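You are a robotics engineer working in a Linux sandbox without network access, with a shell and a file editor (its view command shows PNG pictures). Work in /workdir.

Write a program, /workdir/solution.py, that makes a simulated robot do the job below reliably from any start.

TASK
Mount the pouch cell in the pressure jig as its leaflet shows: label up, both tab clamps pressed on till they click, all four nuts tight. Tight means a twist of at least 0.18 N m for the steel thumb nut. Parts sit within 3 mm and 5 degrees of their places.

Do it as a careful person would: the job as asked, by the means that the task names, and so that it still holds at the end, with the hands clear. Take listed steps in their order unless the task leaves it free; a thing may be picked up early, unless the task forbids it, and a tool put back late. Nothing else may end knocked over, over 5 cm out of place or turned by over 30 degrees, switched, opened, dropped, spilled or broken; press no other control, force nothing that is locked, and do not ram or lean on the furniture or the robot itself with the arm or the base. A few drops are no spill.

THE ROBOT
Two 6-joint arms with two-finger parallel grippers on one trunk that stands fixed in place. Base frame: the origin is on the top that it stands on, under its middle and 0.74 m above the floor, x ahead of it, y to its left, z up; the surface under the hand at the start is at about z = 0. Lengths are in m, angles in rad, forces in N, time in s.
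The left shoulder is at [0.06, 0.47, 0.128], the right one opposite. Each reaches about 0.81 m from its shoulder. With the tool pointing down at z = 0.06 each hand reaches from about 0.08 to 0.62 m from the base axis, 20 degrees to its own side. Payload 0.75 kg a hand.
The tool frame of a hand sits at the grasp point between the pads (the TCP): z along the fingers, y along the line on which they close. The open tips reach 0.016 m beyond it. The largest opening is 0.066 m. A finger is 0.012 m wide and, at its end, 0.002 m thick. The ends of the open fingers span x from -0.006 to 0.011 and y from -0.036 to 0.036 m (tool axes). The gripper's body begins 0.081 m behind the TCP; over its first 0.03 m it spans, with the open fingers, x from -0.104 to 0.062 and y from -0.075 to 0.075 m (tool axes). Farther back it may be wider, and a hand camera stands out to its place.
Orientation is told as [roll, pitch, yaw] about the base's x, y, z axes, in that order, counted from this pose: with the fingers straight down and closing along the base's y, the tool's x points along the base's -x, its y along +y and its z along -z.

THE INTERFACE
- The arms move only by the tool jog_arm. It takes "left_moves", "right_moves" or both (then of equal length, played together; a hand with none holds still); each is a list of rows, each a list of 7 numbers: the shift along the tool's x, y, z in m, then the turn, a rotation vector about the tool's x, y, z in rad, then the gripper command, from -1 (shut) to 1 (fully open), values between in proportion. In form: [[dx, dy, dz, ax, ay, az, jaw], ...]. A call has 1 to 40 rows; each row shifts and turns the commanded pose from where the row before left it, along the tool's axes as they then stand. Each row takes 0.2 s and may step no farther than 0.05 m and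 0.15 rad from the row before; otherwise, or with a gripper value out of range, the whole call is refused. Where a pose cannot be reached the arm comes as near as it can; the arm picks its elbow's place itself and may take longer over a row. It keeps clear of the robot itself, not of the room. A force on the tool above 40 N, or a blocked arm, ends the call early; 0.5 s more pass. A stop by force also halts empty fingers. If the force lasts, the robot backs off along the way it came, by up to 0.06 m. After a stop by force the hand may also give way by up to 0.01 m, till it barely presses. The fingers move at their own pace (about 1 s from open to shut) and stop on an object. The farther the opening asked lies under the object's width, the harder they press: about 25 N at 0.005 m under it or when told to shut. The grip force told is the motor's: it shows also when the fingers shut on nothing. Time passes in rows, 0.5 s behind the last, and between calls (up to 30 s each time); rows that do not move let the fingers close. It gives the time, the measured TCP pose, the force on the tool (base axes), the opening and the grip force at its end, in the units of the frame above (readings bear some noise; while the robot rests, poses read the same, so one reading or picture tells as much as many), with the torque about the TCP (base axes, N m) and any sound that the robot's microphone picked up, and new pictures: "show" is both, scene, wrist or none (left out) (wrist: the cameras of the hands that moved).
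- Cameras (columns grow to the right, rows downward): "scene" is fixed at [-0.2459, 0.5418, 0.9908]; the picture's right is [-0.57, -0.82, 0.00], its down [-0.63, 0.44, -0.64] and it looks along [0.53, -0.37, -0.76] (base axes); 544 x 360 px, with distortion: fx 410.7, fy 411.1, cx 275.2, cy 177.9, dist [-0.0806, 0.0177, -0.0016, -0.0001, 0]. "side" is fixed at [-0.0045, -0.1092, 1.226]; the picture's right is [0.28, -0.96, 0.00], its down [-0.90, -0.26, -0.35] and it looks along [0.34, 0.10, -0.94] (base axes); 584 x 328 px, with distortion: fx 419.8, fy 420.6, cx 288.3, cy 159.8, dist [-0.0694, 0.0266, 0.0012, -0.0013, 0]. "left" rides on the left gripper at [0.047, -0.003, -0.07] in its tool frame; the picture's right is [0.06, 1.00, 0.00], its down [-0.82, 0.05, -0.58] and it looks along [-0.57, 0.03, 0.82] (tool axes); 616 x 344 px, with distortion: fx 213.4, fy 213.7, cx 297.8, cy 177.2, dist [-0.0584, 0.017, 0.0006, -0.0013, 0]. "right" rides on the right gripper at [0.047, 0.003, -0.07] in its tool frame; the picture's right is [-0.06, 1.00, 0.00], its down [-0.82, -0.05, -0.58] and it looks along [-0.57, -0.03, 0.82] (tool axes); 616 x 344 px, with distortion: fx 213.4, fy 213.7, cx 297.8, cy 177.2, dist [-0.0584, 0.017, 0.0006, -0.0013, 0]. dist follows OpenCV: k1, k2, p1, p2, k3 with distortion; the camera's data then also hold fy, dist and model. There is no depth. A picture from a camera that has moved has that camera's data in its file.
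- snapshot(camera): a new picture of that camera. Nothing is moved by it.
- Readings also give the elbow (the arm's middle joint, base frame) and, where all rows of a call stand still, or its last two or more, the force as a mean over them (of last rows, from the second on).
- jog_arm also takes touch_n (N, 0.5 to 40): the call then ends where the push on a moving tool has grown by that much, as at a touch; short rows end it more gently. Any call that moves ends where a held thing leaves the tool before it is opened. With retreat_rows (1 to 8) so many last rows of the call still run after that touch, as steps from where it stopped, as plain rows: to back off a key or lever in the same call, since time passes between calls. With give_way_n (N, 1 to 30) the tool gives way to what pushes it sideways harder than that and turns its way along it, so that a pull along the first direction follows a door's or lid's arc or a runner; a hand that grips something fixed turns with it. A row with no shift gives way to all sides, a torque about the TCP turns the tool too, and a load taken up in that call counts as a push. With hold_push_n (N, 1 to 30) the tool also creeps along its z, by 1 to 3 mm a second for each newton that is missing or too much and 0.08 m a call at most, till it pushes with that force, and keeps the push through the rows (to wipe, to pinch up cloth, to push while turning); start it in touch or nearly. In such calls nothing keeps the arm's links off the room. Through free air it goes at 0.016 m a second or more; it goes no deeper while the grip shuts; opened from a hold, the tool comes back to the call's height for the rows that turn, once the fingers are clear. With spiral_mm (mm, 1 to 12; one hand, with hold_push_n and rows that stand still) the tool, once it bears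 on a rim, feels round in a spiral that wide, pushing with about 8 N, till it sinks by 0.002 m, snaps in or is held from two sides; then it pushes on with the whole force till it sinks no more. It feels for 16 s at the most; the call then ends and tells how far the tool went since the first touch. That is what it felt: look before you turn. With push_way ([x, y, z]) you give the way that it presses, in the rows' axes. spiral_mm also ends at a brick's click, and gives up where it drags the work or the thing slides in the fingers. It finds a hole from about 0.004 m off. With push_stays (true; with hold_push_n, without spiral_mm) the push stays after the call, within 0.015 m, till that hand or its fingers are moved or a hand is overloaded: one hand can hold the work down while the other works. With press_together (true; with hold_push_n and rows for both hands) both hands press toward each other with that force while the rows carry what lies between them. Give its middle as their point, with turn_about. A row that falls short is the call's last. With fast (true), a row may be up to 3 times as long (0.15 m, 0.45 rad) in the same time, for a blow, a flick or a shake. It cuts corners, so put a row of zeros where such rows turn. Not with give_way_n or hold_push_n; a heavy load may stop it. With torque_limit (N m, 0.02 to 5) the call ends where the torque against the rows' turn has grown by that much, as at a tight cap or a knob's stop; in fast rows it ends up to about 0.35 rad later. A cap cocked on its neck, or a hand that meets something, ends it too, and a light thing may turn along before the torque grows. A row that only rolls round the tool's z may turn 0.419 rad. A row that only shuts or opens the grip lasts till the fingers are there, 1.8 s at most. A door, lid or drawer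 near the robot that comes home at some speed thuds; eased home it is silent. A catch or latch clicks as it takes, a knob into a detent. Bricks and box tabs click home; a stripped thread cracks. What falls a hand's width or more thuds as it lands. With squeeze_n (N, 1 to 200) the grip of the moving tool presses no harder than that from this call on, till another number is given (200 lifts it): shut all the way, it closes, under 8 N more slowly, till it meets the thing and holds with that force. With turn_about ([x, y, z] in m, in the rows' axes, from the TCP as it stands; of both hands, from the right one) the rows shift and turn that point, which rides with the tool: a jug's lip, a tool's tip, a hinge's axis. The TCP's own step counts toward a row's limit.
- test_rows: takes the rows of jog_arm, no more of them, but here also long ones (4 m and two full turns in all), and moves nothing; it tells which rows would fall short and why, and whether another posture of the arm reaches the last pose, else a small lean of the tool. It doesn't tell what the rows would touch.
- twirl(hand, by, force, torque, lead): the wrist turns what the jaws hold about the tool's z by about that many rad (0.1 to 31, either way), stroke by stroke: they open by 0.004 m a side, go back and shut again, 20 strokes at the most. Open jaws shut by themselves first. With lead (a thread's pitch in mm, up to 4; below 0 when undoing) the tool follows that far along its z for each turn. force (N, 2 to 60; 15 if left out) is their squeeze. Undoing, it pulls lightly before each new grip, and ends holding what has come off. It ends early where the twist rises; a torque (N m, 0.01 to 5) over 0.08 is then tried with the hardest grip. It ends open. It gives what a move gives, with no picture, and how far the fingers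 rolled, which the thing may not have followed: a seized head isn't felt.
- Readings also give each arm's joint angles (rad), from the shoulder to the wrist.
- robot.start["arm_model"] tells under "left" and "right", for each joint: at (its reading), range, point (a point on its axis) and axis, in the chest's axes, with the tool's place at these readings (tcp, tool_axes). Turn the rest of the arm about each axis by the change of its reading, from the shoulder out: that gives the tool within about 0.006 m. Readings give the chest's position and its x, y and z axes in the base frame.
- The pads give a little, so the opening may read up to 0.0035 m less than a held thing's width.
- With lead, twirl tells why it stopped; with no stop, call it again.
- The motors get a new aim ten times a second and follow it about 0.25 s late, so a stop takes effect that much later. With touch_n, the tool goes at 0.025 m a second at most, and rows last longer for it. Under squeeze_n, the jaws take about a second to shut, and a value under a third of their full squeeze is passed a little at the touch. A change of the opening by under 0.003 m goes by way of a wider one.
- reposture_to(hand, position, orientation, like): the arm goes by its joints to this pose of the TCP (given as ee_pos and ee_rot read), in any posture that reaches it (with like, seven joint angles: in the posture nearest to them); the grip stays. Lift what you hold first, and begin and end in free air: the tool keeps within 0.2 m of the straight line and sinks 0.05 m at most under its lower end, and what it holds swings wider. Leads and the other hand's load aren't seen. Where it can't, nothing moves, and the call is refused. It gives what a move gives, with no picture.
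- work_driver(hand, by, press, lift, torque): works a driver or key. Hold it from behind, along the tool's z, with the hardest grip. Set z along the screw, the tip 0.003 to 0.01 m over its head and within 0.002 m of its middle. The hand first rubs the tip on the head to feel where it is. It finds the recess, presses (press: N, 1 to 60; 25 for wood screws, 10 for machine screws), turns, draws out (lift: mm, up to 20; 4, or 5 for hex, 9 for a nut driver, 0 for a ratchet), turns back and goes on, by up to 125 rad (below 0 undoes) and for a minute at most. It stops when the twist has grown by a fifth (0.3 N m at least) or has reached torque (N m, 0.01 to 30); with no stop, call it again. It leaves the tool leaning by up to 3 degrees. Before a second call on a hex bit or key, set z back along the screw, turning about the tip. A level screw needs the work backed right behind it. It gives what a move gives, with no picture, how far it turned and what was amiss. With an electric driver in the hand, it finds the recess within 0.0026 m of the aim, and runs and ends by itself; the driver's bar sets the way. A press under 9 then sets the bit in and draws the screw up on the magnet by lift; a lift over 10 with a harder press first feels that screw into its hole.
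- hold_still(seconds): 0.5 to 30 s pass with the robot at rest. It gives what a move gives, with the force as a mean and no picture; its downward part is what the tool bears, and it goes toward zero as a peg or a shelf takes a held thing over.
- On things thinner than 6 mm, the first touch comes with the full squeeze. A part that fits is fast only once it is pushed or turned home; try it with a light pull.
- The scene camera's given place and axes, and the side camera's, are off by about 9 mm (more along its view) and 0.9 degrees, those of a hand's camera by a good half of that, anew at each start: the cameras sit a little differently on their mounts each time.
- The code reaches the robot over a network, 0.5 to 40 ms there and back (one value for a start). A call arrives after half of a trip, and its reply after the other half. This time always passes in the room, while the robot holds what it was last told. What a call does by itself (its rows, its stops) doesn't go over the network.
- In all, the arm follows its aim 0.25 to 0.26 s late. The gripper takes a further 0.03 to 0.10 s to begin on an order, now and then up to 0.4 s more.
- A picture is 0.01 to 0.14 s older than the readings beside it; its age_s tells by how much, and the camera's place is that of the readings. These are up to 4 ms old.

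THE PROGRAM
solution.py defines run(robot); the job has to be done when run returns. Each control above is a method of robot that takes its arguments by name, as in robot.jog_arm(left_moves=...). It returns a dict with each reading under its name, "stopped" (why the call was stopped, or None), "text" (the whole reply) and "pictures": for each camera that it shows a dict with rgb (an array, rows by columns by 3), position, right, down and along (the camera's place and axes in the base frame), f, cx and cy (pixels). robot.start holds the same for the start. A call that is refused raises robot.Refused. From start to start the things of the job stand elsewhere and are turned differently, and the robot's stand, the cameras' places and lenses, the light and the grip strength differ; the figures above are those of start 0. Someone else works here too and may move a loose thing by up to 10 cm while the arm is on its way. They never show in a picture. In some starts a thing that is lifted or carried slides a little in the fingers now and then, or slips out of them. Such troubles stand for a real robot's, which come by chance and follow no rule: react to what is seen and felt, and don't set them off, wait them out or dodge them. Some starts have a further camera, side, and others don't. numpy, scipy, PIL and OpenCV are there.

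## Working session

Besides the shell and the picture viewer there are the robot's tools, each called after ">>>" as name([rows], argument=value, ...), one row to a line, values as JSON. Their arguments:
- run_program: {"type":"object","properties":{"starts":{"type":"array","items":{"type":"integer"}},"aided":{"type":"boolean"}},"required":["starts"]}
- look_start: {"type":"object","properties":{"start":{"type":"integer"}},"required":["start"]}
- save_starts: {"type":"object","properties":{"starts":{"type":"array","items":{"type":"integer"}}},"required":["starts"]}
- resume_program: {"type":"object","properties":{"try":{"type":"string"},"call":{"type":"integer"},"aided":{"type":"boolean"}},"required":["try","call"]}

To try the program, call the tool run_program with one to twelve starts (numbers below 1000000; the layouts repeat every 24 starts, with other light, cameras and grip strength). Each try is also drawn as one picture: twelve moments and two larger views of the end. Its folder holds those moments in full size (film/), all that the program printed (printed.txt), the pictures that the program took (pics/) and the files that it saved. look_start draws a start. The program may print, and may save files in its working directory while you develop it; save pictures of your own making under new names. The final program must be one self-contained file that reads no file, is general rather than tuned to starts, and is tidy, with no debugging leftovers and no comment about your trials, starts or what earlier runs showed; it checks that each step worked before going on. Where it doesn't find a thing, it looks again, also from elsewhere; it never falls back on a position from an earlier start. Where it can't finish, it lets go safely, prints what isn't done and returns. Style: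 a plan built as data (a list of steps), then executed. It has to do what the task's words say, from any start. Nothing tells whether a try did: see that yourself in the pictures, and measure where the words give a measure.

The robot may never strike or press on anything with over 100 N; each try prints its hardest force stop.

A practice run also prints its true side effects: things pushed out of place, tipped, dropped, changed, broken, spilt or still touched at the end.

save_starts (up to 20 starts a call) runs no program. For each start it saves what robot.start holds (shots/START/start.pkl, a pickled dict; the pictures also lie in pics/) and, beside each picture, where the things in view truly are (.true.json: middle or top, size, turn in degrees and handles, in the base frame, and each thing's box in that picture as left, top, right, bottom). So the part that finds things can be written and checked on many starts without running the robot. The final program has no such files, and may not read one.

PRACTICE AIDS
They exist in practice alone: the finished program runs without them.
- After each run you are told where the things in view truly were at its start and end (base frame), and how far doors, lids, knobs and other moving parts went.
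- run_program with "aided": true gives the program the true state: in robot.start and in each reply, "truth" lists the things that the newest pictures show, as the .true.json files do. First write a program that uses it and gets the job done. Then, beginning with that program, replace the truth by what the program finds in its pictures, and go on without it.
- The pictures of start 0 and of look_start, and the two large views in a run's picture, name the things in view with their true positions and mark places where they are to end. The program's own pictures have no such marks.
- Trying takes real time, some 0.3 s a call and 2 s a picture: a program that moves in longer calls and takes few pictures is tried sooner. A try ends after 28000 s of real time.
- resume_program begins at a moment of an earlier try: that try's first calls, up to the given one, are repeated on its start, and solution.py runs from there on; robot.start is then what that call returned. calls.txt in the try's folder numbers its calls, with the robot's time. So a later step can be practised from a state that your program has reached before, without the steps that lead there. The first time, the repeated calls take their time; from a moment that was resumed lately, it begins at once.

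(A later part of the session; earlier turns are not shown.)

```bash
cd /workdir; cat src/50_plan.py src/60_arm.py
```

```text
# ---------------------------------------------------------------- choosing grips

WIDEST = 0.066
POKING = 0.004              # the opening with which the fingertips press on something
STEEPEST = 56 * DEG
LIFT = 0.04
SQUEEZE = 0.008             # so far under a part's width the fingers press their hardest
SWAY = 0.07                 # the hand is given this much more room for each metre behind the fingers
WAIST_ROOM = 0.075          # the open hand is kept this far from the arm's upright axis,
FOOT_ROOM = 0.115, 0.093    # and out of a drum of this radius and height round it
LEAFLET_SLANT = 60 * DEG    # it leans back from somewhere behind the mat
CLUTTER_HEIGHT = 0.085      # allowed for on either side of the mat


@dataclass
class Grip:
    taking: np.ndarray      # the tool's pose in the part's frame before the fingers close
    hold: np.ndarray        # the same once they have closed and drawn the part square
    width: float
    gape: float             # the opening with which the fingers come down
    end: np.ndarray         # the part's pose where it is let go
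    cost: float             # how awkward it is to take the part so


@functools.cache
def holds(kind):
    """All ways to hold a kind: the tool poses in its frame, the widths, and which of them serve to mount it."""
    found = []
    for pinch in kind.pinches:
        square = about(2, np.pi / 2 * (not pinch.axis)) @ about(0, np.pi / 2 * (pinch.axis == 2))
        spins = [turned(yaw) for yaw in np.arange(0, 360, 15 if pinch.axis is None else 360) * DEG]
        flips = [0] if len(spins) > 1 else [0, np.pi]
        for spin, flip, pitch in itertools.product(spins, flips, np.arange(0, 360, 5) * DEG):
            pose = (spin @ frame(MM * np.array(pinch.point), square @ about(1, pitch) @ about(2, flip))
                    @ frame((-pinch.ahead * MM, 0, -PINCH_DEPTH)))
            if hand(round(pinch.width) + 6).distance(carry(inverse(pose), kind.shape.skin)).min() > 1.5 * MM:
                upright = about(0, kind.dip)[2] @ pose[:3, 2] < -0.999
                found.append((pose, pinch.width * MM, pinch.mounts and upright))
    return [np.array(column) for column in zip(*found)]


class Planner:
    """Weighs tool poses by reach, slant and room round the hand."""

    def __init__(self, rig, bench, part):
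        self.rig, self.bench, self.part, self.mat, self.floor = rig, bench, part, bench.mat.pose, bench.floor
        skins = np.vstack([body.skin for body in bench.bodies if body is not part])
        self.obstacles = skins[skins[:, 2] > MAT_TOP + 0.5 * MM]
        on_mat = carry(inverse(self.mat), (part or bench.mat).skin)
        self.fence = np.maximum(MAT_HALF + MM * np.array([25, 38]),
                                [on_mat[:, 0].max() + 15 * MM, np.abs(on_mat[:, 1]).max() + 3 * MM])

    def room(self, tool, gape):
        """How near the hand comes to things, to the table, or to what may stand beyond the mat."""
        shape = hand(round(gape / MM))
        points = carry(tool, shape.points)
        height = points[:, 2] - self.floor(points - MM * np.sign(points - self.mat[:3, 3]))
        q = self.rig.joints(tool, 0.0)
        if q is None or height.min() < 0.5 * MM:
            return -np.inf
        x, y, z = carry(inverse(self.mat), points).T
        inside = np.minimum(self.fence[0] - x + z / np.tan(LEAFLET_SLANT),
                            np.maximum(self.fence[1] - np.abs(y), z - CLUTTER_HEIGHT))
        near = carry(inverse(tool), self.obstacles)
        near = near[length(near[:, :2]) < np.where(near[:, 2] < -0.03, 0.15, 0.09)]
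        spread = carry(self.rig.kinematics.forward(q), hand(round(WIDEST / MM)).points)
        radii = self.rig.kinematics.distance(spread)
        from_foot = np.maximum(radii - FOOT_ROOM[0], spread[:, 2] - FOOT_ROOM[1]).min()
        return min(inside.min(), radii.min() - WAIST_ROOM, from_foot,
                   (height - sway(shape.points))[sway(shape.points) > 0].min(),
                   (shape.distance(near) - sway(near)).min() if len(near) else 1,
                   *(solid.distance(carry(inverse(pose), points[shape.points[:, 2] > -0.02])).min()
                     for solid, pose in self.bench.near(tool[:3, 3], 0.04, self.part, self.bench.mat)))

    def passage(self, tool, gape, load):
        """The room round the hand and, if `load` gives its pose in the tool frame, round the held part."""
        room = min(self.room(tool, gape), tool[2, 3] - 22 * MM)
        if load is not None:
            part = Body(self.part.kind, tool @ load)
            near = self.obstacles[length(self.obstacles - part.middle) < 0.12]
            room = min(room, part.skin[:, 2].min() - MAT_TOP, *np.sort(part.distance(near))[:1])
        return room

    def mishaps_near(self, tool):
        return sum(length((tool - other)[:3, 3] * [1, 1, 0.3]) < 0.025
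                   and length(rotvec(tool[:3, :3].T @ other[:3, :3])) < 0.4 for other in self.bench.mishaps)

    def strain(self, tool):
        """The cost of a pose for the arm alone; it has to be reached from above."""
        q = self.rig.joints(tool)
        if q is None or self.rig.joints(shifted(tool, LIFT * UP), 0.07) is None:
            return np.inf
        return ((lean(tool) / (30 * DEG)) ** 2 + (tool[2, 1] / 0.25) ** 2 + 0.15 * q[5] ** 2 + 0.3 * q[3] ** 2
                + 0.6 * (q[2] < 0.65) + 3 * self.mishaps_near(tool))

    def viewpoints(self):
        """Three tool poses close over the part, with the camera on different sides of it."""
        middle = self.part.middle
        for pitch, roll, distance, side in sorted(
                itertools.product(np.arange(-45, 70, 5) * DEG, (0, -0.3, 0.3), (0.08, 0.11, 0.14), (0, -1, 1)),
                key=lambda choice: np.abs(choice) @ [1, 1.5, 8, 0.3]):
            over = pointing_down(middle, self.rig.kinematics.bearing(middle), pitch, roll) @ frame((0, 0, -distance))
            poses = [over @ turned(side + turn * (1.9 - 0.7 * abs(side))) for turn in (-1, 0, 1)]
            if (all(self.rig.joints(pose) is not None and not self.mishaps_near(pose) for pose in poses)
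                    and all(self.room(pose, WIDEST) > 12 * MM for pose in poses)):
                return poses
        raise Trouble(f"the {self.part.kind.name} cannot be looked at closely")

    def poke(self, top):
        """The best tool pose that has the shut fingertips on a spot."""
        tools = [top @ pointing_down(np.zeros(3), yaw, pitch) @ frame(-FINGERTIP)
                 for yaw in np.arange(0, 360, 45) * DEG for pitch in (0, -0.2, 0.2)]
        cost, tool = min(((self.strain(tool) + crowding(self.room(tool, POKING)), tool) for tool in tools), key=first)
        if cost == np.inf:
            raise Trouble(f"there is no room to press on the {self.part.kind.name}")
        return tool

    def choose(self, ends, straight, skew=0.0):
        """The best grip with which the part can be taken and brought to one of the (pose, cost) ends.

        With a skew the fingers come down turned by that angle, and turn the part as they close.
        """
        poses, widths, mounting = holds(self.part.kind)
        squared = frame(self.part.middle) @ turned(skew) @ shifted(self.part.pose, -self.part.middle)
        tools = squared @ poses
        usable = (tools[:, 2, 2] < -np.cos(STEEPEST)) & (np.abs(tools[:, 2, 1]) < 0.5) & (mounting | (not straight))
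        lopsided = (length(poses[:, :3] @ (0, 0, PINCH_DEPTH, 1) - self.part.kind.shape.middle) / 0.015) ** 2
        best, least = None, 50.0
        for strain, i in sorted((self.strain(tools[i]) + lopsided[i], i) for i in np.flatnonzero(usable)):
            options = [(cost + self.strain(end @ poses[i]), end) for end, cost in ends
                       if strain + cost < least and (end @ poses[i])[2, 2] < -np.cos(STEEPEST)]
            options = sorted(options, key=first)[:6]
            if not options or strain + options[0][0] >= least:
                continue
            taking, tool, gape = self.approach(tools[i], widths[i] + 0.02 * abs(skew),
                                               -tools[i][:3, 2] if straight else UP)
            hold = inverse(squared) @ tool
            for cost, end in options:
                cost += strain + taking
                if cost < least and (cost := cost + crowding(self.room(end @ hold, widths[i] + 4 * MM))) < least:
                    best, least = Grip(inverse(self.part.pose) @ tool, hold, widths[i], gape, end,
                                       strain + taking + 10 * abs(skew)), cost
        return best

    def detour(self):
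        """The best grip with which to take the part and set it down handily."""
        ends, grips = self.stopovers(next(self.free_spots())), []
        for skew in (0.0, -0.25, 0.25, -0.45, 0.45):
            if all(grip.cost > 10 * abs(skew) + 4 for grip in grips) and (grip := self.choose(ends, False, skew)):
                grips.append(grip)
        return min(grips, key=lambda grip: grip.cost, default=None)

    def approach(self, tool, width, upward):
        """The cost, pose and opening for a pinch; where room is short it is taken higher and opened less."""
        best = (np.inf, tool, width)
        for (rise, shallow), (slack, narrow) in itertools.product(((0, 0), (1.6, 0.7), (3.2, 2.5)),
                                                                  ((15, 0), (10, 0.3), (6, 1))):
            if shallow + narrow < best[0] and width + slack * MM < WIDEST + MM:
                raised, gape = shifted(tool, rise * MM * upward), width + slack * MM
                best = min(best, (shallow + narrow + crowding(self.room(raised, gape)), raised, gape), key=first)
        return best

    def stopovers(self, spot, *more):
        """(pose, cost) for each way to let the part go just over a spot so that it can be taken better."""
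        kind = self.part.kind
        (axis, handiest), *others = kind.ways
        ways = [(kind.lying(axis, degrees), 0) for degrees in {0, handiest / 2, handiest, 180 * kind.flips}]
        ways += [(kind.lying(axis, degrees), 13 if degrees < 180 else 32) for axis, degrees in others]
        ends = [(frame(spot + MM * UP) @ turned(yaw) @ pose, cost)
                for pose, cost in [*ways, *more] for yaw in np.arange(0, 360, 30) * DEG]
        return [(end, cost + self.unhandiness(end)) for end, cost in ends]

    def unhandiness(self, end):
        """The cost of leaving the part on its side, or turned just as it is now."""
        if lean(end) > 70 * DEG:
            return min(self.uprighting(end), 12)
        return 3 * (self.part.kind is CELL and abs(heading(end @ inverse(self.part.pose))) < 25 * DEG)

    def uprighting(self, pose):
        """The cost of the slanted grip with which the part can be set upright from a lying pose."""
        tool = (pointing_down(carry(pose, self.part.kind.shape.middle), np.arctan2(pose[1, 2], pose[0, 2]), -45 * DEG)
                @ frame((-3.5 * MM, 0, -PINCH_DEPTH)))
        return self.strain(tool) + crowding(self.room(tool, 0.04))

    def landing(self, grip):
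        """The best pose in which to set the part down as it is now held."""
        as_held = shifted(self.part.pose, -np.array([*self.part.middle[:2], self.part.skin[:, 2].min()]))
        best, least = None, np.inf
        for spot in self.free_spots():
            options = []
            for end, cost in self.stopovers(spot, (as_held, 34)):
                lowest = carry(end @ grip.hold, hand(round(grip.width / MM) + 4).points)[:, 2].min()
                drop = max(0, spot[2] + MM - lowest)
                options.append((cost + drop / MM + self.strain(end @ grip.hold), shifted(end, drop * UP)))
            for cost, end in sorted(options, key=first):
                if cost < least and (cost := cost + crowding(self.room(end @ grip.hold, grip.width + 4 * MM))) < least:
                    best, least = end, cost
            if least < 25:
                break
        if best is None:
            raise Trouble(f"there is no room to set the {self.part.kind.name} down")
        return best

    def free_spots(self):
        """A few level places within easy reach, far from all things and near the part; the best first."""
        grid = np.array([[x, y, 0] for x in np.arange(0.1, 0.5, 0.01) for y in np.arange(0, 0.48, 0.01)])
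        gap = cKDTree(self.obstacles[:, :2]).query(grid[:, :2])[0]
        tall = cKDTree(self.obstacles[self.obstacles[:, 2] > 0.05, :2]).query(grid[:, :2])[0]
        edge = np.abs((np.abs(carry(inverse(self.mat), grid)[:, :2]) - MAT_HALF).max(1))
        reach = self.rig.kinematics.distance(grid)
        worth = (np.minimum(gap, 0.06) + 0.5 * np.minimum(tall, 0.12) - 0.06 * length(grid - self.part.middle)
                 - (edge < 0.028) - (reach > 0.5) - (reach < 0.22))
        for _ in range(3):
            spot = grid[np.argmax(worth)]
            yield spot + self.floor(spot) * UP
            worth -= length(grid - spot) < 0.05


def sway(points):
    return SWAY * np.maximum(-0.05 - points[:, 2], 0)


def crowding(room):
    return 5 * np.exp(-room / (2.5 * MM)) + 0.5 * np.exp(-room / (10 * MM)) if room > -1.5 * MM else np.inf


def first(pair):
    return pair[0]


# ---------------------------------------------------------------- moving the arm

class Arm:
    """Drives the soft, sticking joints to true tool poses."""

    # For each joint, in rad: a fixed share and a share for each metre of reach.
    STICKING = 0.001 * np.array([[2.2, -2, 7.5, 2.3, 3.5, 2.3], [0, 33, 0, 0, 0, 0]])
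    SAG = 0.001 * np.array([[0, -2, 8.5, 0, -1, 0], [0, 45, 0, 0, 0, 0]])
    STIFFNESS = np.array([280, 280, 280, 100, 100, 18])     # N m a rad

    def __init__(self, robot):
        self.robot = robot
        self.rig = Rig(robot.start)
        self.jaws = WIDEST
        self.aim = None             # the joint angles now commanded
        self.goal = None            # where the last move was meant to take the tool
        self.bias = np.zeros(6)     # by how much the tool has lately had to be aimed off, as shift and turn
        self.strength = 0.0         # the hardest that the fingers have squeezed
        self.catches = 0            # how many catches have been heard to take and not to let go again
        self.note(robot.start)

    def note(self, reply):
        self.reply = reply
        self.q = self.rig.kinematics.read(reply)
        self.opening = reply[HAND + "_opening"]
        self.strength = max(self.strength, reply[HAND + "_gripper_force"])
        for sound in re.findall("snap|click|pop", " ".join(re.findall("heard: .*", reply["text"]))):
            self.catches += -1 if sound == "pop" else 1
        if 'heard' in reply['text']: log('   HEARD',re.findall(r"heard: (.*)", reply["text"]),NCALL) #DBG

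    def resync(self):
        """Makes the commanded pose, from which the rows count, a known one."""
        self.aim, self.bias = self.q, np.zeros(6)
        self.note(self.robot.reposture_to(hand=HAND, position=self.reply[HAND + "_ee_pos"],
                                          orientation=self.reply[HAND + "_ee_rot"],
                                          like=self.reply[HAND + "_joint angles"]))

    @property
    def tool(self):
        return self.rig.tool(self.q)

    @property
    def resisted(self):
        """Whether the last turn ended at its torque limit."""
        return "torque grew" in self.reply["text"]

    def joints(self, pose):
        q = self.rig.joints(pose, 0.02)
        if q is None:
            raise Trouble("the arm does not reach the pose it needs")
        return q

    def aim_for(self, q, change=0.0):
        """The command that brings the joints to q when they move by that change, or keeps them there."""
        kinematics = self.rig.kinematics
        slope = kinematics.jacobian(q)
        off = np.linalg.solve(slope.T @ slope + 1e-3 * np.eye(6), slope.T @ self.bias)
        load = [1, kinematics.distance(carry(kinematics.forward(q), (0, 0, -0.12)))]
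        return q + off - load @ self.SAG + load @ self.STICKING * np.clip(change / 0.002, -1, 1)

    def play(self, aims, **options):
        """One row for each set of commanded joint angles."""
        poses = [self.rig.kinematics.forward(q) for q in [self.aim, *aims]]
        jaw = float(np.clip(2 * self.jaws / WIDEST - 1, -1, 1))
        longest = np.array([0.049, 0.149]) * (3 if options.get("fast") else 1)
        rows = []
        for start, goal in zip(poses, poses[1:]):
            count = int((length(untwist(inverse(start) @ goal).reshape(2, 3)) / longest).max()) + 1
            stops = [between(start, goal, i / count) for i in range(count + 1)]
            rows += [[*untwist(inverse(a) @ b).round(9).tolist(), jaw] for a, b in zip(stops, stops[1:])]
        for i in range(0, len(rows), 40):
            self.note(self.robot.jog_arm(**{HAND + "_moves": rows[i:i + 40]}, **options))
            if self.resisted:
                break
            short = np.array(re.findall(r"short by ([\d.]+) m and ([\d.]+) rad", self.reply["text"]), float)
            if self.reply["stopped"] or (short.reshape(-1, 2) > [2 * MM, 0.1]).any():
                self.aim = self.q
                log('   STOP',NCALL,self.reply['text'].split('\n')[-1][:300]) #DBG
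                raise Trouble("the arm did not get through: " + (self.reply["stopped"] or "out of reach"))
        self.aim = self.q if "now the measured" in self.reply["text"] else aims[-1]

    def look(self):
        return View(self.rig, {**self.reply, "pictures": self.robot.snapshot(camera=HAND)["pictures"]})

    def swing(self, *poses, step=0.04, turn=0.36):
        """Moves quickly through poses in free air, by the joints."""
        way = [self.q]
        for pose in poses:
            start, goal = way[-1], self.joints(pose)
            tools = [self.rig.tool(q) for q in np.linspace(start, goal, 9)]
            hops = np.array([untwist(inverse(a) @ b) for a, b in zip(tools, tools[1:])])
            count = int(8 * max(length(hops[:, :3]).max() / step, length(hops[:, 3:]).max() / turn)) + 1
            way += list(np.linspace(start, goal, count + 1)[1:])
        self.follow(way, fast=True)

    def follow(self, way, wait=0, **options):
        """Leads the joints along a way, after some still rows; then the lead is taken back."""
        self.goal = self.rig.tool(way[-1])
        aims = [self.aim_for(b, 3 * (b - a)) for a, b in zip(way, way[1:])]
        self.play([self.aim] * wait + aims + aims[-1:] + [self.aim_for(way[-1])], **options)

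    def line(self, start, goal, step):
        move = untwist(inverse(start) @ goal)
        count = int(max(length(move[:3]) / step, length(move[3:]) / 0.08)) + 1
        way = [self.rig.joints(between(start, goal, i / count), 0.02) for i in range(1, count)]
        return [q for q in way if q is not None] + [self.joints(goal)]

    def push(self, goal, step=4 * MM, **options):
        """Moves along a straight line on which something may be touched."""
        self.follow([self.q, *self.line(self.tool, goal, step)], **options)

    def glide(self, *goals, step=8 * MM):
        """Moves along straight lines through free air."""
        poses = [self.tool, *goals]
        self.follow([self.q] + [q for a, b in zip(poses, goals) for q in self.line(a, b, step)])
        GL.append((len(goals),self.miss(goals[-1]),self.bias.copy(),self.q,self.reply['t'])) #DBG
        self.learn()

    def learn(self):
        """Corrects the aim by what the last move, made in free air, has missed."""
        short, turn = (self.goal - self.tool)[:3, 3], rotvec(self.goal[:3, :3] @ self.tool[:3, :3].T)
        self.bias += np.r_[short * np.clip(np.abs(short) / (2 * MM), 0.4, [0.85, 0.85, 0.6]), 0.2 * turn]
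        self.bias = np.clip(self.bias, -0.01, 0.01)

    def miss(self, goal):
        """How far the point between the fingertips is from where the goal would put it."""
        return (self.tool - goal)[:3] @ (0, 0, PINCH_DEPTH, 1)

    def settle(self, goal, within):
        """Comes down on a pose again and again until the fingertips are true to it."""
        for allowed in within * np.array([1, 1, 1.15, 1.3, 1.6, 2, 2.4]):
            if length(self.miss(goal) * [1, 1, 0.4]) < allowed:
                break
            self.glide(shifted(goal, 5 * MM * UP), shifted(goal, 5 * MM * UP), goal, step=4 * MM)
            if self.miss(goal)[2] > 3 * MM and self.reply[HAND + "_ft_force"][2] > 9:
                raise Trouble("the hand comes down on something")
        log('   settle','%.1f'%(allowed/MM),self.miss(goal)/MM,'bias',self.bias[:3]*1e3) #DBG

    def press(self, force):
        """Bears straight down on what the tool touches, with about that many newtons more."""
        load = -force * self.rig.kinematics.jacobian(self.q)[2] / self.STIFFNESS
        self.play([self.aim + share * load for share in (0.33, 0.67, 1, 1)])

    def open(self, opening):
        """Brings the fingers to an opening, or onto what is between them."""
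        self.jaws = min(opening, WIDEST)
        for _ in range(3):
            self.play([self.aim] * 2)
            squeezing = self.opening > self.jaws and self.reply[HAND + "_gripper_force"] > 12
            if squeezing or abs(self.opening - self.jaws) < MM:
                break
```

```bash
cd /workdir; cat src/45_search.py src/90_run.py
```

```text
# ---------------------------------------------------------------- searching

class Evidence:
    """For a grid of points over the table: how far the views agree on each colour there."""

    CELL, LAYER, RIM = 2 * MM, 3 * MM, 50

    def __init__(self, views, low, high, ledge=MAT_TOP):
        """Covers the parts that stand between the corners `low` and `high`, on anything up to the ledge's height."""
        self.low = np.array(low)
        self.floors = np.arange(0, ledge + MM, 2 * self.LAYER)
        self.layers = 2 * len(self.floors) + 10
        columns, rows = ((np.array(high) - low) / self.CELL).astype(int) + 1
        self.places = self.low + self.CELL * np.dstack(np.meshgrid(range(columns), range(rows)))
        sums = np.zeros((self.layers, rows, columns, len(COLOURS)), np.float32)
        for view in views:
            steepness = np.maximum(-view.rig.pixel_rays @ np.float32(view.camera[2, :3]), 0)
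            weight = (view.open_pixels() > 0) * steepness ** 4 * np.float32(0.25 / view.eye[2]) ** 2
            planes = view.tints * weight[..., None]
            for level, layer in enumerate(sums):
                grid = [[self.CELL, 0, low[0]], [0, self.CELL, low[1]], [0, 0, level * self.LAYER], [0, 0, 1]]
                layer += cv2.warpPerspective(planes, view.projection @ grid, (columns, rows),
                                             flags=cv2.INTER_LINEAR | cv2.WARP_INVERSE_MAP)
        total = sums[..., list(COLOURS).index("mirror")] / 255 + 0.02
        self.shares = {colour: np.pad(np.uint8(sums[..., i] / total), [(0, 0)] + 2 * [(self.RIM, self.RIM)])
                       for i, colour in enumerate(COLOURS)}

    def mean(self, colour, points):
        """For each place: the mean share of the colour at these offsets from it."""
        rows, columns = self.places.shape[:2]
        total = np.zeros((rows, columns), np.uint16)
        for x, y, z in np.round(points / [self.CELL, self.CELL, self.LAYER]).astype(int) + [self.RIM, self.RIM, 0]:
            total += self.shares[colour][min(max(z, 0), self.layers - 1), y:y + rows, x:x + columns]
        return total / np.float32(255 * len(points))

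    def match(self, shape, pose):
        """For each place: how like the shape, lying so, the colours are."""
        seen = ~shape.hides(shape.spots, carry(inverse(pose), 10 * UP))
        spots, colours = carry(pose, shape.spots[seen]), shape.colours[seen]
        names, counts = np.unique(colours, return_counts=True)
        weights = np.float32(counts ** 0.3 / (counts ** 0.3).sum())
        score = np.prod([(self.mean(name, thinned(spots[colours == name], 50)) + 0.02) ** weight
                         for name, weight in zip(names, weights)], axis=0)
        outline, main = carry(pose, shape.skin), names[counts.argmax()]
        around = outline[np.argmax(outline @ spokes(12).T, axis=0)] + 7 * MM * spokes(12)
        around[:, 2] = outline[:, 2].max()
        return score if main == "metal" else score * (1 - 0.8 * self.mean(main, around))

    def proposals(self, kind, free, count):
        """Groups of likely poses at the `count` likeliest of the free places."""
        peaks = []
        for rest, floor in itertools.product(kind.rests(), self.floors):
            pose = shifted(rest, floor * UP)
            score = cv2.GaussianBlur(self.match(kind.shape, pose), (0, 0), 0.6) * free
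            for _ in range(count):
                _, best, _, (x, y) = cv2.minMaxLoc(score)
                peaks.append((best, self.places[y, x], shifted(pose, [*self.places[y, x], 0])))
                cv2.circle(score, (x, y), 7, 0, -1)
        groups = []
        for best, place, pose in sorted(peaks, key=lambda peak: -peak[0]):
            poses = next((poses for middle, poses in groups if length(middle - place) < 14 * MM), None)
            if poses is not None:
                poses.append(pose)
            elif best > 0.15:
                groups.append((place, [pose]))
        return [poses for _, poses in groups[:count]]

    def mat_poses(self):
        """Both ways in which the mat can lie on the largest patch of its colour."""
        blue = cv2.morphologyEx(np.uint8(self.mean("mat", MAT_TOP * UP[None]) > 0.5), cv2.MORPH_OPEN, np.ones((5, 5)))
        outlines = cv2.findContours(blue, cv2.RETR_EXTERNAL, cv2.CHAIN_APPROX_SIMPLE)[0]
        if not outlines:
            raise Trouble("the kit mat is not in sight")
        middle, (width, depth), degrees = cv2.minAreaRect(max(outlines, key=cv2.contourArea))
        return [frame([*(self.low + self.CELL * np.array(middle)), 0],
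                      about(2, (degrees + 90 * (width > depth) + flip) * DEG)) for flip in (0, 180)]


def thinned(points, count):
    return points[np.random.default_rng(0).permutation(len(points))[:count]]


@dataclass(eq=False)
class Body:
    kind: Kind
    pose: np.ndarray
    score: float = 0.0
    seat: np.ndarray = None     # once mounted, its pose on the jig

    @property
    def middle(self):
        return carry(self.pose, self.kind.shape.middle)

    @property
    def skin(self):
        return carry(self.pose, self.kind.shape.skin)

    def distance(self, points):
        return self.kind.shape.distance(carry(inverse(self.pose), points))

    def holds(self, point):
        return self.distance(point[None])[0] < 2 * MM


class Bench:
    """What is known to lie where."""

    FAINT, CONVINCING, CERTAIN = 0.13, 0.2, 0.38     # degrees of agreement with the pictures

    def __init__(self, mat, shoulder):
        self.mat, self.shoulder = mat, shoulder
        self.bodies = [mat, Body(Kind("robot", 1, robot_shape(shoulder), 2 * np.pi), np.eye(4))]
        self.mishaps = []       # tool poses that were aimed for when something went wrong

    def loose(self, kind):
        return [body for body in self.bodies if body.kind is kind and body.seat is None]

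    def missing(self, kind):
        return kind.count - sum(body.kind is kind for body in self.bodies)

    def near(self, place, reach, *but):
        """(shape, pose) of the bodies that come within reach of a place."""
        return [(body.kind.shape, body.pose) for body in self.bodies
                if body not in but and length((body.pose[:3, 3] - place)[:2]) < reach + body.kind.shape.size]

    def shown(self, body, views):
        return agreement(body.kind.shape, body.pose, views, self.near(body.middle, 0.06, body))

    def floor(self, points):
        """The height of the table, the mat or the arm's foot under points."""
        return MAT_TOP * ((np.abs(carry(inverse(self.mat.pose), points)[..., :2]) < MAT_HALF).all(-1)
                          | (((points - self.shoulder) @ spokes(8).T).max(-1) < FOOT_HALF))

    def hover(self, kind, pose):
        """How far a part at this pose is above what it should rest on."""
        skin = carry(pose, kind.shape.skin)
        floor = np.min([self.floor(skin + 2 * MM * aside) for aside in spokes(4)], axis=0)
        return (skin[:, 2] - floor).min() - kind.foot

    def laid_flat(self, kind, pose):
        """The nearest pose in which the part lies in one of its usual ways."""
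        ups = [pose[:3, :3] @ kind.lying(*way)[2, :3] for way in kind.ways]
        middle = carry(pose, kind.shape.middle)
        pose = frame(middle, rot(np.cross(max(ups, key=lambda up: up[2]), UP))) @ shifted(pose, -middle)
        return shifted(pose, -self.hover(kind, pose) * UP)

    def trust(self, places):
        """Less than 1 behind the mat, where the leaflet stands with its pictures of the parts."""
        return np.where((places - self.mat.pose[:2, 3]) @ self.mat.pose[:2, 0] > MAT_HALF[0] + 0.03, 0.7, 1.0)

    def plausible(self, kind, pose, others):
        """From 0 to 1: whether a part at this pose rests on the floor or on others, and is not sunk into them."""
        skin = carry(pose, kind.shape.skin)
        gaps = np.min([skin[:, 2] + MM, *(shape.distance(carry(inverse(at), skin)) for shape, at in others)], axis=0)
        hover = min(self.hover(kind, pose), max(gaps.min(), 0))
        return self.trust(pose[:2, 3]) * ((gaps < -1.5 * MM).mean() < 0.3) / (1 + (hover / (5 * MM)) ** 2)

    def examine(self, kind, poses, views, on_floor=True):
        """The resting body that fits best, starting from the first few poses or, while in doubt, from all."""
        others = self.near(poses[0][:3, 3], 0.06)
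        tried, best = [], Body(kind, poses[0], -1.0)
        for pose in poses:
            pose = shifted(pose, -on_floor * self.hover(kind, pose) * UP)
            if len(tried) > 2 * len(kind.ways) and not self.FAINT < best.score < self.CERTAIN:
                break
            if any(alike(kind, pose, other) for other in tried):
                continue
            tried.append(pose)
            free = kind.righted(fit(kind.shape, pose, views, others, doubt_of(5, 2.5, 8, 12)))
            flat = fit(kind.shape, self.laid_flat(kind, free), views, others, doubt_of(3, 0.3, 0.4, 8), (3, 2))
            for fitted, credit in ((free, 0.93), (flat, 1.0)):
                score = credit * self.plausible(kind, fitted, others) * agreement(kind.shape, fitted, views, others)
                if score > best.score:
                    best = Body(kind, kind.righted(fitted), score)
        return best

    def search(self, kind, evidence, views):
        """Adds those of a kind that are still missing, as far as the views show them."""
        missing = self.missing(kind)
        if not missing:
            return
        free = self.trust(evidence.places)
        for body in self.bodies:
            for piece in body.kind.shape.pieces[body.kind is MAT:]:
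                cells = (carry(body.pose, piece.points)[:, :2] - evidence.low) / evidence.CELL
                cv2.fillConvexPoly(free, cv2.convexHull(cells.round().astype(np.int32)), 0)
        found = []
        for count, poses in enumerate(evidence.proposals(kind, free, 4 * missing + 8)):
            if count > missing and sum(body.score > self.CERTAIN for body in found) >= missing:
                break
            body = self.examine(kind, poses, best_views(views, carry(poses[0], kind.shape.spots), 4))
            same = [other for other in found if other.holds(body.middle)]
            found = [other for other in found if other not in same] + [max([body, *same], key=score_of)]
        self.last=found #DBG
        self.bodies += sorted(filter(self.is_new, found), key=score_of)[-missing:]

    def is_new(self, body):
        return body.score > self.CONVINCING and not any(other.holds(body.middle) for other in self.bodies[1:])

    def rummage(self, kind, jig, views):
        """The bodies of a kind that may have fallen on the jig, or lean on it."""
        evidence = Evidence(views, jig.middle[:2] - 0.11, jig.middle[:2] + 0.11, jig.skin[:, 2].max() + 3 * MM)
        free = length(evidence.places - jig.middle[:2]) < 0.1
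        for twin in self.bodies:
            if twin.kind is kind and not kind.period:
                free &= length(evidence.places - twin.middle[:2]) > 12 * MM
        found = []
        for poses in evidence.proposals(kind, free, 5):
            middle = carry(poses[0], kind.shape.middle)
            tipped = [frame(middle, rot(18 * DEG * axis)) @ shifted(poses[0], -middle) for axis in spokes(6)]
            for starts in [poses[:25], *([pose] for pose in tipped)]:
                body = self.examine(kind, starts, views, on_floor=False)
                found.append(max(body, self.examine(kind, [body.pose], views, on_floor=False), key=score_of))
        return [body for body in found if self.is_new(body) and body.score > 1.4 * self.CONVINCING]


def score_of(body):
    return body.score


def alike(kind, pose, other):
    turn = inverse(other) @ pose
    angle = length(rotvec(turn[:3, :3])) if kind.period else length(turn[:3, 2] - UP)
    return length(carry(turn, kind.shape.middle) - kind.shape.middle) < 8 * MM and angle < 20 * DEG


def best_views(views, points, count):
    def worth(view):
        return view.pixels(points)[1].mean() * view.eye[2] / length(view.eye - points.mean(0)) ** 3

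    return sorted(views, key=worth)[-count:]


def level_on_mat(rig, views):
    """Finds the mat and shifts the frame so that the table under it lies level at height zero."""
    poses = [fit(MAT.shape, pose, views, [], doubt_of(5, 8, 1.5, 1), (12, 6, 3, 2))
             for pose in Evidence(views, *WORK_AREA).mat_poses()]
    seen = max(poses, key=lambda pose: agreement(MAT.shape, pose, views, []))
    level = frame(seen[:3, 3] * [1, 1, 0], about(2, heading(seen)))
    rig.stand = level @ inverse(seen) @ rig.stand
    for view in views:
        view.place()
    return Body(MAT, level)


# ---------------------------------------------------------------- the plan

ATTEMPTS = 7


@dataclass
class Step:
    words: str
    action: object      # a method of Fitter; it raises Trouble unless it sees or feels that it has worked
    arguments: tuple = ()


def build_plan():
    """The steps in the leaflet's order; places are in mm from the middle of the cell's bed."""
    posts = list(enumerate(POSTS, 1))
    return [
        Step("look the table over", Fitter.survey),
        Step("lay in the lower pad", Fitter.lay_in, (PAD, (0, 0, 0))),
        Step("lay in the cell, label up", Fitter.lay_in, (CELL, (0, 0, 8))),
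        Step("press on the red clamp", Fitter.clip_on, (RED_CLAMP, (16, -68.5, 13.5))),
        Step("press on the black clamp", Fitter.clip_on, (BLACK_CLAMP, (-16, -68.5, 13.5))),
        Step("lay in the upper pad", Fitter.lay_in, (PAD, (0, 0, 18))),
        Step("put on the pressure plate", Fitter.thread_on, (PRESSURE_PLATE, (0, 0, 26))),
        *[Step(f"put on spring {n}", Fitter.thread_on, (SPRING, (*post, 34.5))) for n, post in posts],
        Step("put on the top plate", Fitter.thread_on, (TOP_PLATE, (0, 0, 64))),
        *[Step(f"screw on nut {n}", Fitter.screw_on, (NUT, (*post, 72))) for n, post in posts],
        Step("tighten the nuts crosswise", Fitter.tighten, ([(*post, 72) for post in POSTS],)),
        Step("see that both clamps hold", Fitter.keep_clipped),
    ]


LEAVING = [Step("lower what is still held", Fitter.lower_load), Step("let go", Fitter.release_load),
           Step("draw the hand clear", Fitter.clear_off)]


def succeeds(robot, words, action, *arguments):
    try:
        action(*arguments)
    except (Trouble, robot.Refused, ArithmeticError, LookupError, ValueError, cv2.error) as trouble:
        if not isinstance(trouble,Trouble): log('CRASH',traceback.format_exc()) #DBG
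        print(f"{words}: {trouble}")
        log('TROUBLE',words,trouble,NCALL,[f.name for f in traceback.extract_tb(trouble.__traceback__)][1:]) #DBG
        return False
    return True


def carry_out(robot, fitter, step):
    """Tries a step till it has worked; after each failure the hand is emptied and drawn clear."""
    for _ in range(ATTEMPTS):
        if succeeds(robot, step.words, step.action, fitter, *step.arguments):
            return True
        if not any(succeeds(robot, "get clear", fitter.recover) for _ in range(3)):
            break
    return False


def run(robot):
    fitter = Fitter(robot)
    steps = build_plan()
    steps = BEGIN(fitter, steps) #DBG
    while steps and carry_out(robot, fitter, steps[0]):
        steps.pop(0)
        DONE(fitter, steps) #DBG
    for step in LEAVING:
        succeeds(robot, step.words, step.action, fitter)
    print("Not done: " + "; ".join(step.words for step in steps) if steps else "The cell is mounted.")
```

```bash
cd /workdir; cat src/80_mount.py
```

```text
# ---------------------------------------------------------------- mounting

NUDGES = MM * np.vstack([np.zeros((2, 3)), 0.7 * spokes(4), 1.4 * spokes(6)])
GUIDE_MOUTH = 22 * MM       # over the base; from there the guides lead a pad or the cell down
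LOWEST_TIP = 20.3 * MM      # with the fingertips any lower, the wide-open fingers come down on the posts
BLADE = 9 * MM
LEAD_IN = 3.5 * MM          # the bare tip of a post, over which a nut slides
PITCH = 1.25 * MM
# Ways in which the jig may have been pushed; the first is not at all.
SHOVES = [frame(offset, about(2, degrees * DEG))
          for degrees in (0, -7, 7) for offset in MM * np.vstack([np.zeros(3), 8 * spokes(6)])]
WOUND = 2.75                # how far the wrist rolls either way in a stroke
SLACK = 4.0                 # so many rad short of the top plate a nut is left until all are on
SNUG = 0.12                 # N m
TIGHT = 0.19, 0.25          # N m: the least that passes, and what is aimed for if the fingers have the strength
GRIP_LEVER = 0.0102         # the twist at which the fingers slip on a nut, for each newton of their squeeze


class Fitter(Handler):
    """Mounts parts on the jig."""

    def __init__(self, robot):
        super().__init__(robot)
        self.unsure = None          # the part last brought to the jig and its seat, till it is seen to sit there
        self.bites = {}             # for the nuts that resist: the wrist's angle at which the fingers catch the knurl

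    @property
    def jig(self):
        for jig in self.bench.loose(JIG):
            return jig
        raise Trouble("the jig is not in sight")

    def mounted(self, kind, place):
        return next((body for body in self.bench.bodies if body.kind is kind and body.seat is not None
                     and length(body.seat[:2, 3] - MM * np.array(place[:2])) < 5 * MM), None)

    def survey(self):
        self.get_bearings()
        if not self.refit_jig(self.look_round(self.jig)):
            raise Trouble("the jig is not where it seemed to be")

    def refit_jig(self, views):
        """Follows the jig by its own edges and those of the parts on it; tells whether the pictures show it."""
        jig = self.jig
        riders = [body for body in self.bench.bodies if body.seat is not None]
        whole = Shape(*JIG.shape.pieces, *[piece.moved(body.seat) for body in riders for piece in body.kind.shape.pieces])
        blockers = self.bench.near(jig.middle, 0.1, jig, *riders)

        def fitted(start, doubt):
            pose = fit(whole, start, views, blockers, doubt, (8, 4, 2))
            return agreement(whole, pose, views, blockers), pose

        sliding, rocking = doubt_of(2, 0.01, 0.01, 1.5), doubt_of(2, 2, 2, 1.5)
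        score, pose = fitted(jig.pose, sliding)
        s0=score #DBG
        if score < 1.5 * Bench.CONVINCING:
            score, pose = clearly_best([(score, pose), *[fitted(jig.pose @ shove, sliding) for shove in SHOVES[1:]]])
        s1=score #DBG
        rocked = fitted(pose, rocking)
        tilted = len(views) > 1 and max(lean(pose), lean(rocked[1])) > 1 * DEG
        score, pose = max((score, pose), rocked, key=first) if tilted else clearly_best([(score, pose), rocked])
        d=untwist(inverse(jig.pose)@pose);log('  jig',d[:3]/MM,d[3:]/DEG,'%.2f %.2f %.2f'%(s0,s1,score)) #DBG
        if score > Bench.CONVINCING:
            jig.pose = pose
        for body in riders:
            body.pose = jig.pose @ body.seat
        return score > Bench.CONVINCING

    def recover(self):
        """Empties the hand, then makes sure of the jig, which may have been pushed."""
        super().recover()
        for nudge in (0.0, 0.2, -0.2) if self.bench else ():
            if self.bench.loose(JIG) and self.refit_jig(self.look_round(self.jig)):
                break
            views, before = self.tour(nudge), self.bench.loose(JIG)
            self.bench.bodies = [body for body in self.bench.bodies if body.kind is not JIG]
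            self.bench.search(JIG, Evidence(views, *WORK_AREA), views)
            self.bench.bodies += [] if self.bench.loose(JIG) else before

    def over(self, seat, height):
        """The tool pose that has the held part so high over its seat."""
        return self.jig.pose @ seat @ frame(height * UP, about(0, self.held.kind.dip)) @ self.grip.hold

    def height_over(self, seat):
        return (inverse(self.jig.pose @ seat) @ self.arm.tool @ inverse(self.grip.hold))[2, 3]

    def insist_on_firm_hold(self):
        overlap = FINGERTIP[2] - carry(inverse(self.grip.hold), self.held.kind.shape.top)[2]
        if overlap < 2.2 * MM or lean(self.grip.hold) > 14 * DEG:
            raise Trouble(f"the {self.held.kind.name} has slid too far in the fingers")

    def sight(self):
        """Measures the held part and the jig in one picture, and gives that picture."""
        view = self.arm.look()
        self.check_hold(view)
        self.insist_on_firm_hold()
        bare = in_sight(view, self.jig.skin, [(self.held.kind.shape, self.held.pose)])[1].mean()
        log('  bare %.2f'%bare) #DBG
        if bare > 0.2 and not self.refit_jig([view]):
            raise Trouble("the jig is not where it was")
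        return view

    def bring(self, kind, place, mouth, release=0.0):
        """Fetches a part and holds it just over the mouth of its place; gives the seat with the turn chosen."""
        self.fetch(kind, self.jig.pose @ frame(MM * np.array(place) + release * UP, about(0, kind.dip)))
        self.insist_on_firm_hold()
        seat = frame(MM * np.array(place)) @ turned(heading(inverse(self.jig.pose) @ self.grip.end))
        self.unsure = self.held, seat
        among_posts = abs(place[1]) < 45
        above = self.over(seat, (POST_HEIGHT + 22 - place[2]) * MM if among_posts else mouth + 30 * MM)
        behind = above @ frame((-20 * MM, 0, 0))
        self.travel(behind if among_posts and self.rig.joints(behind) is not None else above)
        view = self.sight()
        if kind is NUT:
            post = self.jig.pose @ frame(seat[:3, 3] * [1, 1, 0])
            tip = fit(post_tip_shape(), post, [view], [(NUT.shape, self.held.pose)], doubt_of(1.5, 0.01, 0.01, 0.01))
            seat = shifted(seat, (inverse(post) @ tip)[:3, 3])
            log('  post',(inverse(post) @ tip)[:3, 3]/MM,'%.2f'%agreement(post_tip_shape(),tip,[view],[]),NCALL) #DBG
        self.arm.glide(shifted(self.over(seat, 0), (self.arm.tool - self.over(seat, 0))[2, 3] * UP),
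                       self.over(seat, mouth + 7 * MM))
        self.check_hold(self.arm.look())
        return seat

    def enter(self, seat, mouth, depth):
        """Lowers the held part by some depth into the mouth of its seat; from the rim it lifts and tries beside."""
        for nudge in NUDGES:
            aimed = shifted(seat, nudge)
            self.arm.settle(self.over(aimed, mouth + 2 * MM), 0.7 * MM)
            self.arm.push(self.over(aimed, mouth - depth))
            log('   enter',nudge[:2]/MM,self.arm.miss(self.over(seat, mouth - depth))/MM,self.arm.reply['left_ft_force']) #DBG
            short = self.arm.miss(self.over(seat, mouth - depth))
            if short[2] < 2.8 * MM and length(short[:2]) < 4 * MM:
                return
            self.arm.push(self.over(seat, mouth + 7 * MM))
            self.sight()
        raise Trouble(f"the {self.held.kind.name} does not go onto its seat")

    def sits(self, body, seat, views):
        """Whether pictures show a body on its seat; where they show it near there, that becomes its pose."""
        self.refit_jig(views)
        shape, blockers = body.kind.shape, self.bench.near(self.jig.middle, 0.1, body)
        pose = fit(shape, self.jig.pose @ seat, views, blockers, doubt_of(2, 2, 3, 3))
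        score = agreement(shape, pose, views, blockers)
        off = inverse(self.jig.pose @ seat) @ pose
        d=untwist(off);log(' VERIFY',len(views),d[:3]/MM,d[3:]/DEG,'%.2f'%score,NCALL);SHOW(views,Body(body.kind,pose)) #DBG
        if score < Bench.CONVINCING:
            return False
        body.pose, body.score = pose, score
        raised = (carry(off, shape.skin) - shape.skin)[:, 2].max()
        return (length(off[:2, 3]) < 2.3 * MM and (not body.kind.period or abs(heading(off)) < 4 * DEG)
                and -3.5 * MM < raised < (2.2 if len(views) == 1 else 3.1) * MM)

    def verify(self, body, seat):
        """Books a body as mounted if it is seen on its seat, at a glance or from all round."""
        self.arm.open(WIDEST)
        body.seat = None
        if (self.sits(body, seat, [self.arm.look()])
                or self.sits(body, seat, self.look_round(Body(body.kind, self.jig.pose @ seat)))):
            body.seat, body.pose, self.unsure = seat, self.jig.pose @ seat, None
        return body.seat is not None

    def sits_after_all(self):
        """Whether the part of an attempt that went wrong has come to sit on its place nonetheless."""
        return self.unsure is not None and self.unsure[0] in self.bench.bodies and self.verify(*self.unsure)

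    def see_home(self, body, seat, force):
        """Makes sure that a part just let go sits on its seat; if it only rides high it is pressed down."""
        if self.verify(body, seat):
            return
        if length((body.pose - self.jig.pose @ seat)[:2, 3]) < 3 * MM:
            self.press_down(body, seat, force)
            if self.verify(body, seat):
                return
        raise Trouble(f"the {body.kind.name} does not sit on its place")

    def press_down(self, body, seat, force):
        """Presses on the middle of a body with the shut fingertips."""
        top = self.jig.pose @ seat @ frame(body.kind.shape.top)
        touch = Planner(self.rig, self.bench, body).poke(top)
        self.arm.open(POKING)
        self.travel(shifted(touch, 30 * MM * UP))
        self.arm.glide(shifted(touch, 10 * MM * UP))
        self.arm.push(shifted(touch, -MM * UP), 2 * MM)
        self.arm.press(force)
        log('   pressed',self.arm.miss(touch)/MM,self.arm.reply['left_ft_force']) #DBG
        self.arm.push(shifted(touch, 70 * MM * UP), 10 * MM)

    def lay_in(self, kind, place):
        """Lays a pad or the cell between the guides."""
        if self.sits_after_all():
            return
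        mouth = GUIDE_MOUTH - place[2] * MM
        seat = self.bring(kind, place, mouth + 5.5 * MM, mouth)
        body, tip = self.held, carry(self.grip.hold, FINGERTIP * UP)
        if abs(tip[1]) > 4 * MM:
            raise Trouble(f"the {kind.name} has slid too far in the fingers")
        release = max(LOWEST_TIP - tip[2] - seat[2, 3], MM)
        self.arm.settle(self.over(seat, mouth + 4.5 * MM), 0.6 * MM)
        self.arm.push(self.over(seat, release), 3 * MM)
        log('   laid','%.1f'%(release/MM),tip/MM,self.arm.miss(self.over(seat,release))/MM,self.arm.reply['left_ft_force']) #DBG
        self.let_go(4 * MM, 80 * MM)
        self.see_home(body, seat, 3)

    def clip_on(self, kind, place):
        """Presses a clamp onto its terminal till it clicks; one that will not is taken off and put on anew."""
        if clamp := self.mounted(kind, place):
            clamp.seat = None
        if not self.sits_after_all():
            seat = self.bring(kind, place, BLADE)
            clamp, catches = self.held, self.arm.catches
            self.enter(seat, BLADE, 6.5 * MM)
            self.arm.push(self.over(seat, -1.5 * MM), 2 * MM)
            log('   clip',self.arm.miss(self.over(seat,0))/MM,self.arm.reply['left_ft_force']) #DBG
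            for _ in range(3):
                if self.arm.catches <= catches:
                    self.arm.press(4)
                    log('   clip +',self.arm.miss(self.over(seat,0))/MM,self.arm.reply['left_ft_force']) #DBG
            self.let_go(5 * MM, 50 * MM)
            self.see_home(clamp, seat, 10)
        self.keep_clipped()

    def keep_clipped(self):
        """Presses on the mounted clamps in turn till all their catches have been heard to take."""
        clamps = [body for body in reversed(self.bench.bodies)
                  if body.kind in (RED_CLAMP, BLACK_CLAMP) and body.seat is not None]
        for force, clamp in itertools.product((10, 18), clamps):
            if self.arm.catches < len(clamps):
                self.press_down(clamp, clamp.seat, force)
        if self.arm.catches < len(clamps):
            raise Trouble("a clamp does not click onto its terminal")

    def thread_on(self, kind, place):
        """Lowers a plate or a spring down the posts."""
        if self.sits_after_all():
            return
        mouth = (POST_HEIGHT - place[2]) * MM
        seat = self.bring(kind, place, mouth)
        body = self.held
        self.enter(seat, mouth, 7 * MM)
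        self.arm.push(self.over(seat, 0), 5 * MM)
        log('   down',self.arm.miss(self.over(seat,0))/MM,self.arm.reply['left_ft_force']) #DBG
        if self.height_over(seat) > 4 * MM:
            raise Trouble(f"the {kind.name} does not go all the way down")
        self.let_go(7 * MM, mouth + 20 * MM)
        if not self.verify(body, seat):
            raise Trouble(f"the {kind.name} does not sit on its place")

    def round_nut(self, nut, start, end, pitch=0.0, step=0.4):
        """Joint angles that take the fingers round a nut, from one angle of the wrist to another."""
        def tool(yaw, sunk):
            return (nut.pose @ pointing_down(MM * np.array(NUT_PINCH.point) - sunk * UP, yaw)
                    @ frame((-NUT_PINCH.ahead * MM, 0, -PINCH_DEPTH)))

        straight = self.rig.kinematics.bearing(nut.middle) - heading(nut.pose)
        straight -= self.arm.joints(tool(straight, 0))[5]
        return [self.arm.joints(tool(straight + angle, pitch * (start - angle) / (2 * np.pi)))
                for angle in np.linspace(start, end, int(abs(end - start) / step) + 2)]

    def spot_nut(self, nut):
        """Finds a nut on its post anew, and with it the axis to turn about."""
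        view = self.arm.look()
        self.refit_jig([view])
        seen = fit(NUT.shape, nut.pose, [view], [], doubt_of(2, 1, 0.3, 1), (10, 5, 2))
        score = edge_agreement(NUT.shape, seen, [view], [])
        off = (inverse(nut.pose) @ seen)[:3, 3]
        log('   nut',off/MM,'z %.1f %.2f'%((nut.seat[2,3]+off[2])/MM,score),NCALL,TRUTH(self,nut));SHOW([view],Body(NUT,seen)) #DBG
        if score < Bench.CONVINCING or length(off[:2]) > 4 * MM:
            raise Trouble("the nut is not to be seen on its post")
        if abs(off[2]) > 1.8 * MM:      # for less, the count of turns tells its height better
            nut.seat = shifted(nut.seat, 0.7 * off[2] * UP)
        nut.pose = self.jig.pose @ nut.seat @ frame(off * [1, 1, 0])

    def reach_nut(self, nut):
        """Brings the open fingers, wound back, round a nut on its post."""
        arm = self.arm
        arm.jaws = (NUT_PINCH.width + 14) * MM
        start = np.clip(self.bites.pop(nut, WOUND), 0, WOUND)
        self.travel(shifted(self.rig.tool(self.round_nut(nut, start, start)[0]), LIFT * UP))
        self.spot_nut(nut)
        around = self.rig.tool(self.round_nut(nut, start, start)[0])
        arm.glide(shifted(around, 16 * MM * UP))
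        arm.glide(around)
        arm.settle(around, MM)
        self.spot_nut(nut)

    def wind_back(self, nut):
        self.arm.jaws = (NUT_PINCH.width + 10) * MM
        self.arm.follow(self.round_nut(nut, self.arm.q[5], WOUND), wait=2, fast=True)
        log('   back',self.arm.miss(self.arm.goal)/MM) #DBG
        self.arm.learn()
        self.spot_nut(nut)

    def turn_nut(self, nut, angle, torque, step):
        """Grips a nut and turns it on by an angle; gives the angle at which it resisted that torque, or infinity."""
        arm, start = self.arm, self.arm.q[5]
        arm.open(NUT_PINCH.width * MM - SQUEEZE)
        if abs(arm.opening - (NUT_PINCH.width - 1) * MM) > 3 * MM:
            raise Trouble("the fingers have not closed on the nut")
        log('   grip %.1f %.1fN'%(arm.opening/MM,arm.reply['left_gripper_force']),carry(inverse(arm.tool),nut.middle)/MM,arm.reply['left_ft_force']) #DBG
        arm.follow(self.round_nut(nut, start, start - angle, PITCH, step), fast=True, torque_limit=torque)
        free = start - arm.q[5] if arm.resisted else np.inf
        log('   turn',nut.seat[:2,3]/MM,'%.2f of %.1f lim %.2f %s z %.2f T %.3f op %.1f'%(start-arm.q[5],angle,torque,arm.resisted,nut.seat[2,3]/MM,arm.reply['left_torque'][2],arm.opening/MM),carry(inverse(arm.tool),nut.middle)/MM,arm.reply['left_ft_force']) #DBG
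        if arm.resisted and torque > SNUG:
            # The wrist overruns the stop and comes back, which may undo the nut a little.
            way, opening = self.round_nut(nut, arm.q[5], arm.q[5] - 0.24, PITCH, step), arm.opening
            arm.play([arm.aim + q - way[0] for q in way[1:]])
            slipped = arm.opening > opening + 0.7 * MM
            self.bites[nut] = start - free if slipped else arm.q[5]
            log('   on %.2f T %.3f op %.1f'%(start-arm.q[5],arm.reply['left_torque'][2],arm.opening/MM),carry(inverse(arm.tool),nut.middle)/MM,arm.reply['left_ft_force']) #DBG
        sunk = frame(PITCH * (arm.q[5] - start) / (2 * np.pi) * UP)
        nut.seat, nut.pose = nut.seat @ sunk, nut.pose @ sunk
        return free

    def leave_nut(self):
        self.arm.open((NUT_PINCH.width + 12) * MM)
        self.arm.push(shifted(self.arm.tool, LIFT * UP), 10 * MM)
        self.arm.resync()

    def screw_on(self, kind, place):
        """Sets a nut on its post and runs it down to just over the top plate, which is to stay level."""
        self.sits_after_all()
        nut = self.mounted(kind, place)
        if nut and self.verify(nut, nut.seat):
            self.reach_nut(nut)
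        else:
            seat = self.bring(kind, (*place[:2], POST_HEIGHT - LEAD_IN / MM), LEAD_IN)
            self.enter(seat, LEAD_IN, 4.5 * MM)
            nut, self.held, self.unsure = self.held, None, None
            nut.seat, nut.pose = frame((*MM * np.array(place[:2]), seat[2, 3])), self.jig.pose @ seat
        for _ in range(12):
            left = angle_to(nut, place) - SLACK
            stroke = np.clip(left, 0.1, self.arm.q[5] + WOUND)
            resisted = self.turn_nut(nut, stroke, SNUG, 0.4 if left > 5 else 0.25) < np.inf
            if left < stroke + 0.3 or resisted and left < 6:
                return self.leave_nut()
            self.wind_back(nut)
        raise Trouble("the nut does not run down its post")

    def tighten(self, places):
        """Gives the nuts a short stroke each, round after round, till in one round all resist almost at once."""
        due = places
        for torque in np.linspace(np.clip(GRIP_LEVER * self.arm.strength, *TIGHT), TIGHT[0], 20).tolist():
            free = []
            for place in due:
                nut = self.mounted(NUT, place)
                self.reach_nut(nut)
                stroke = np.clip(0.3 * angle_to(nut, place) + 1, 0.8, 2.2)
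                free.append(self.turn_nut(nut, stroke, torque, 0.07 * stroke / 0.8))
                self.leave_nut()
            if due == places and max(free) < 0.22:
                return print(f"All four nuts resist a twist of {torque:.2f} N m.")
            due = [place for place, angle in zip(due, free) if angle == np.inf] or places
        raise Trouble("the nuts do not get tight")


def angle_to(nut, place):
    """How far a nut has to be turned to come down to a place."""
    return 2 * np.pi * (nut.seat[2, 3] - place[2] * MM) / PITCH
```

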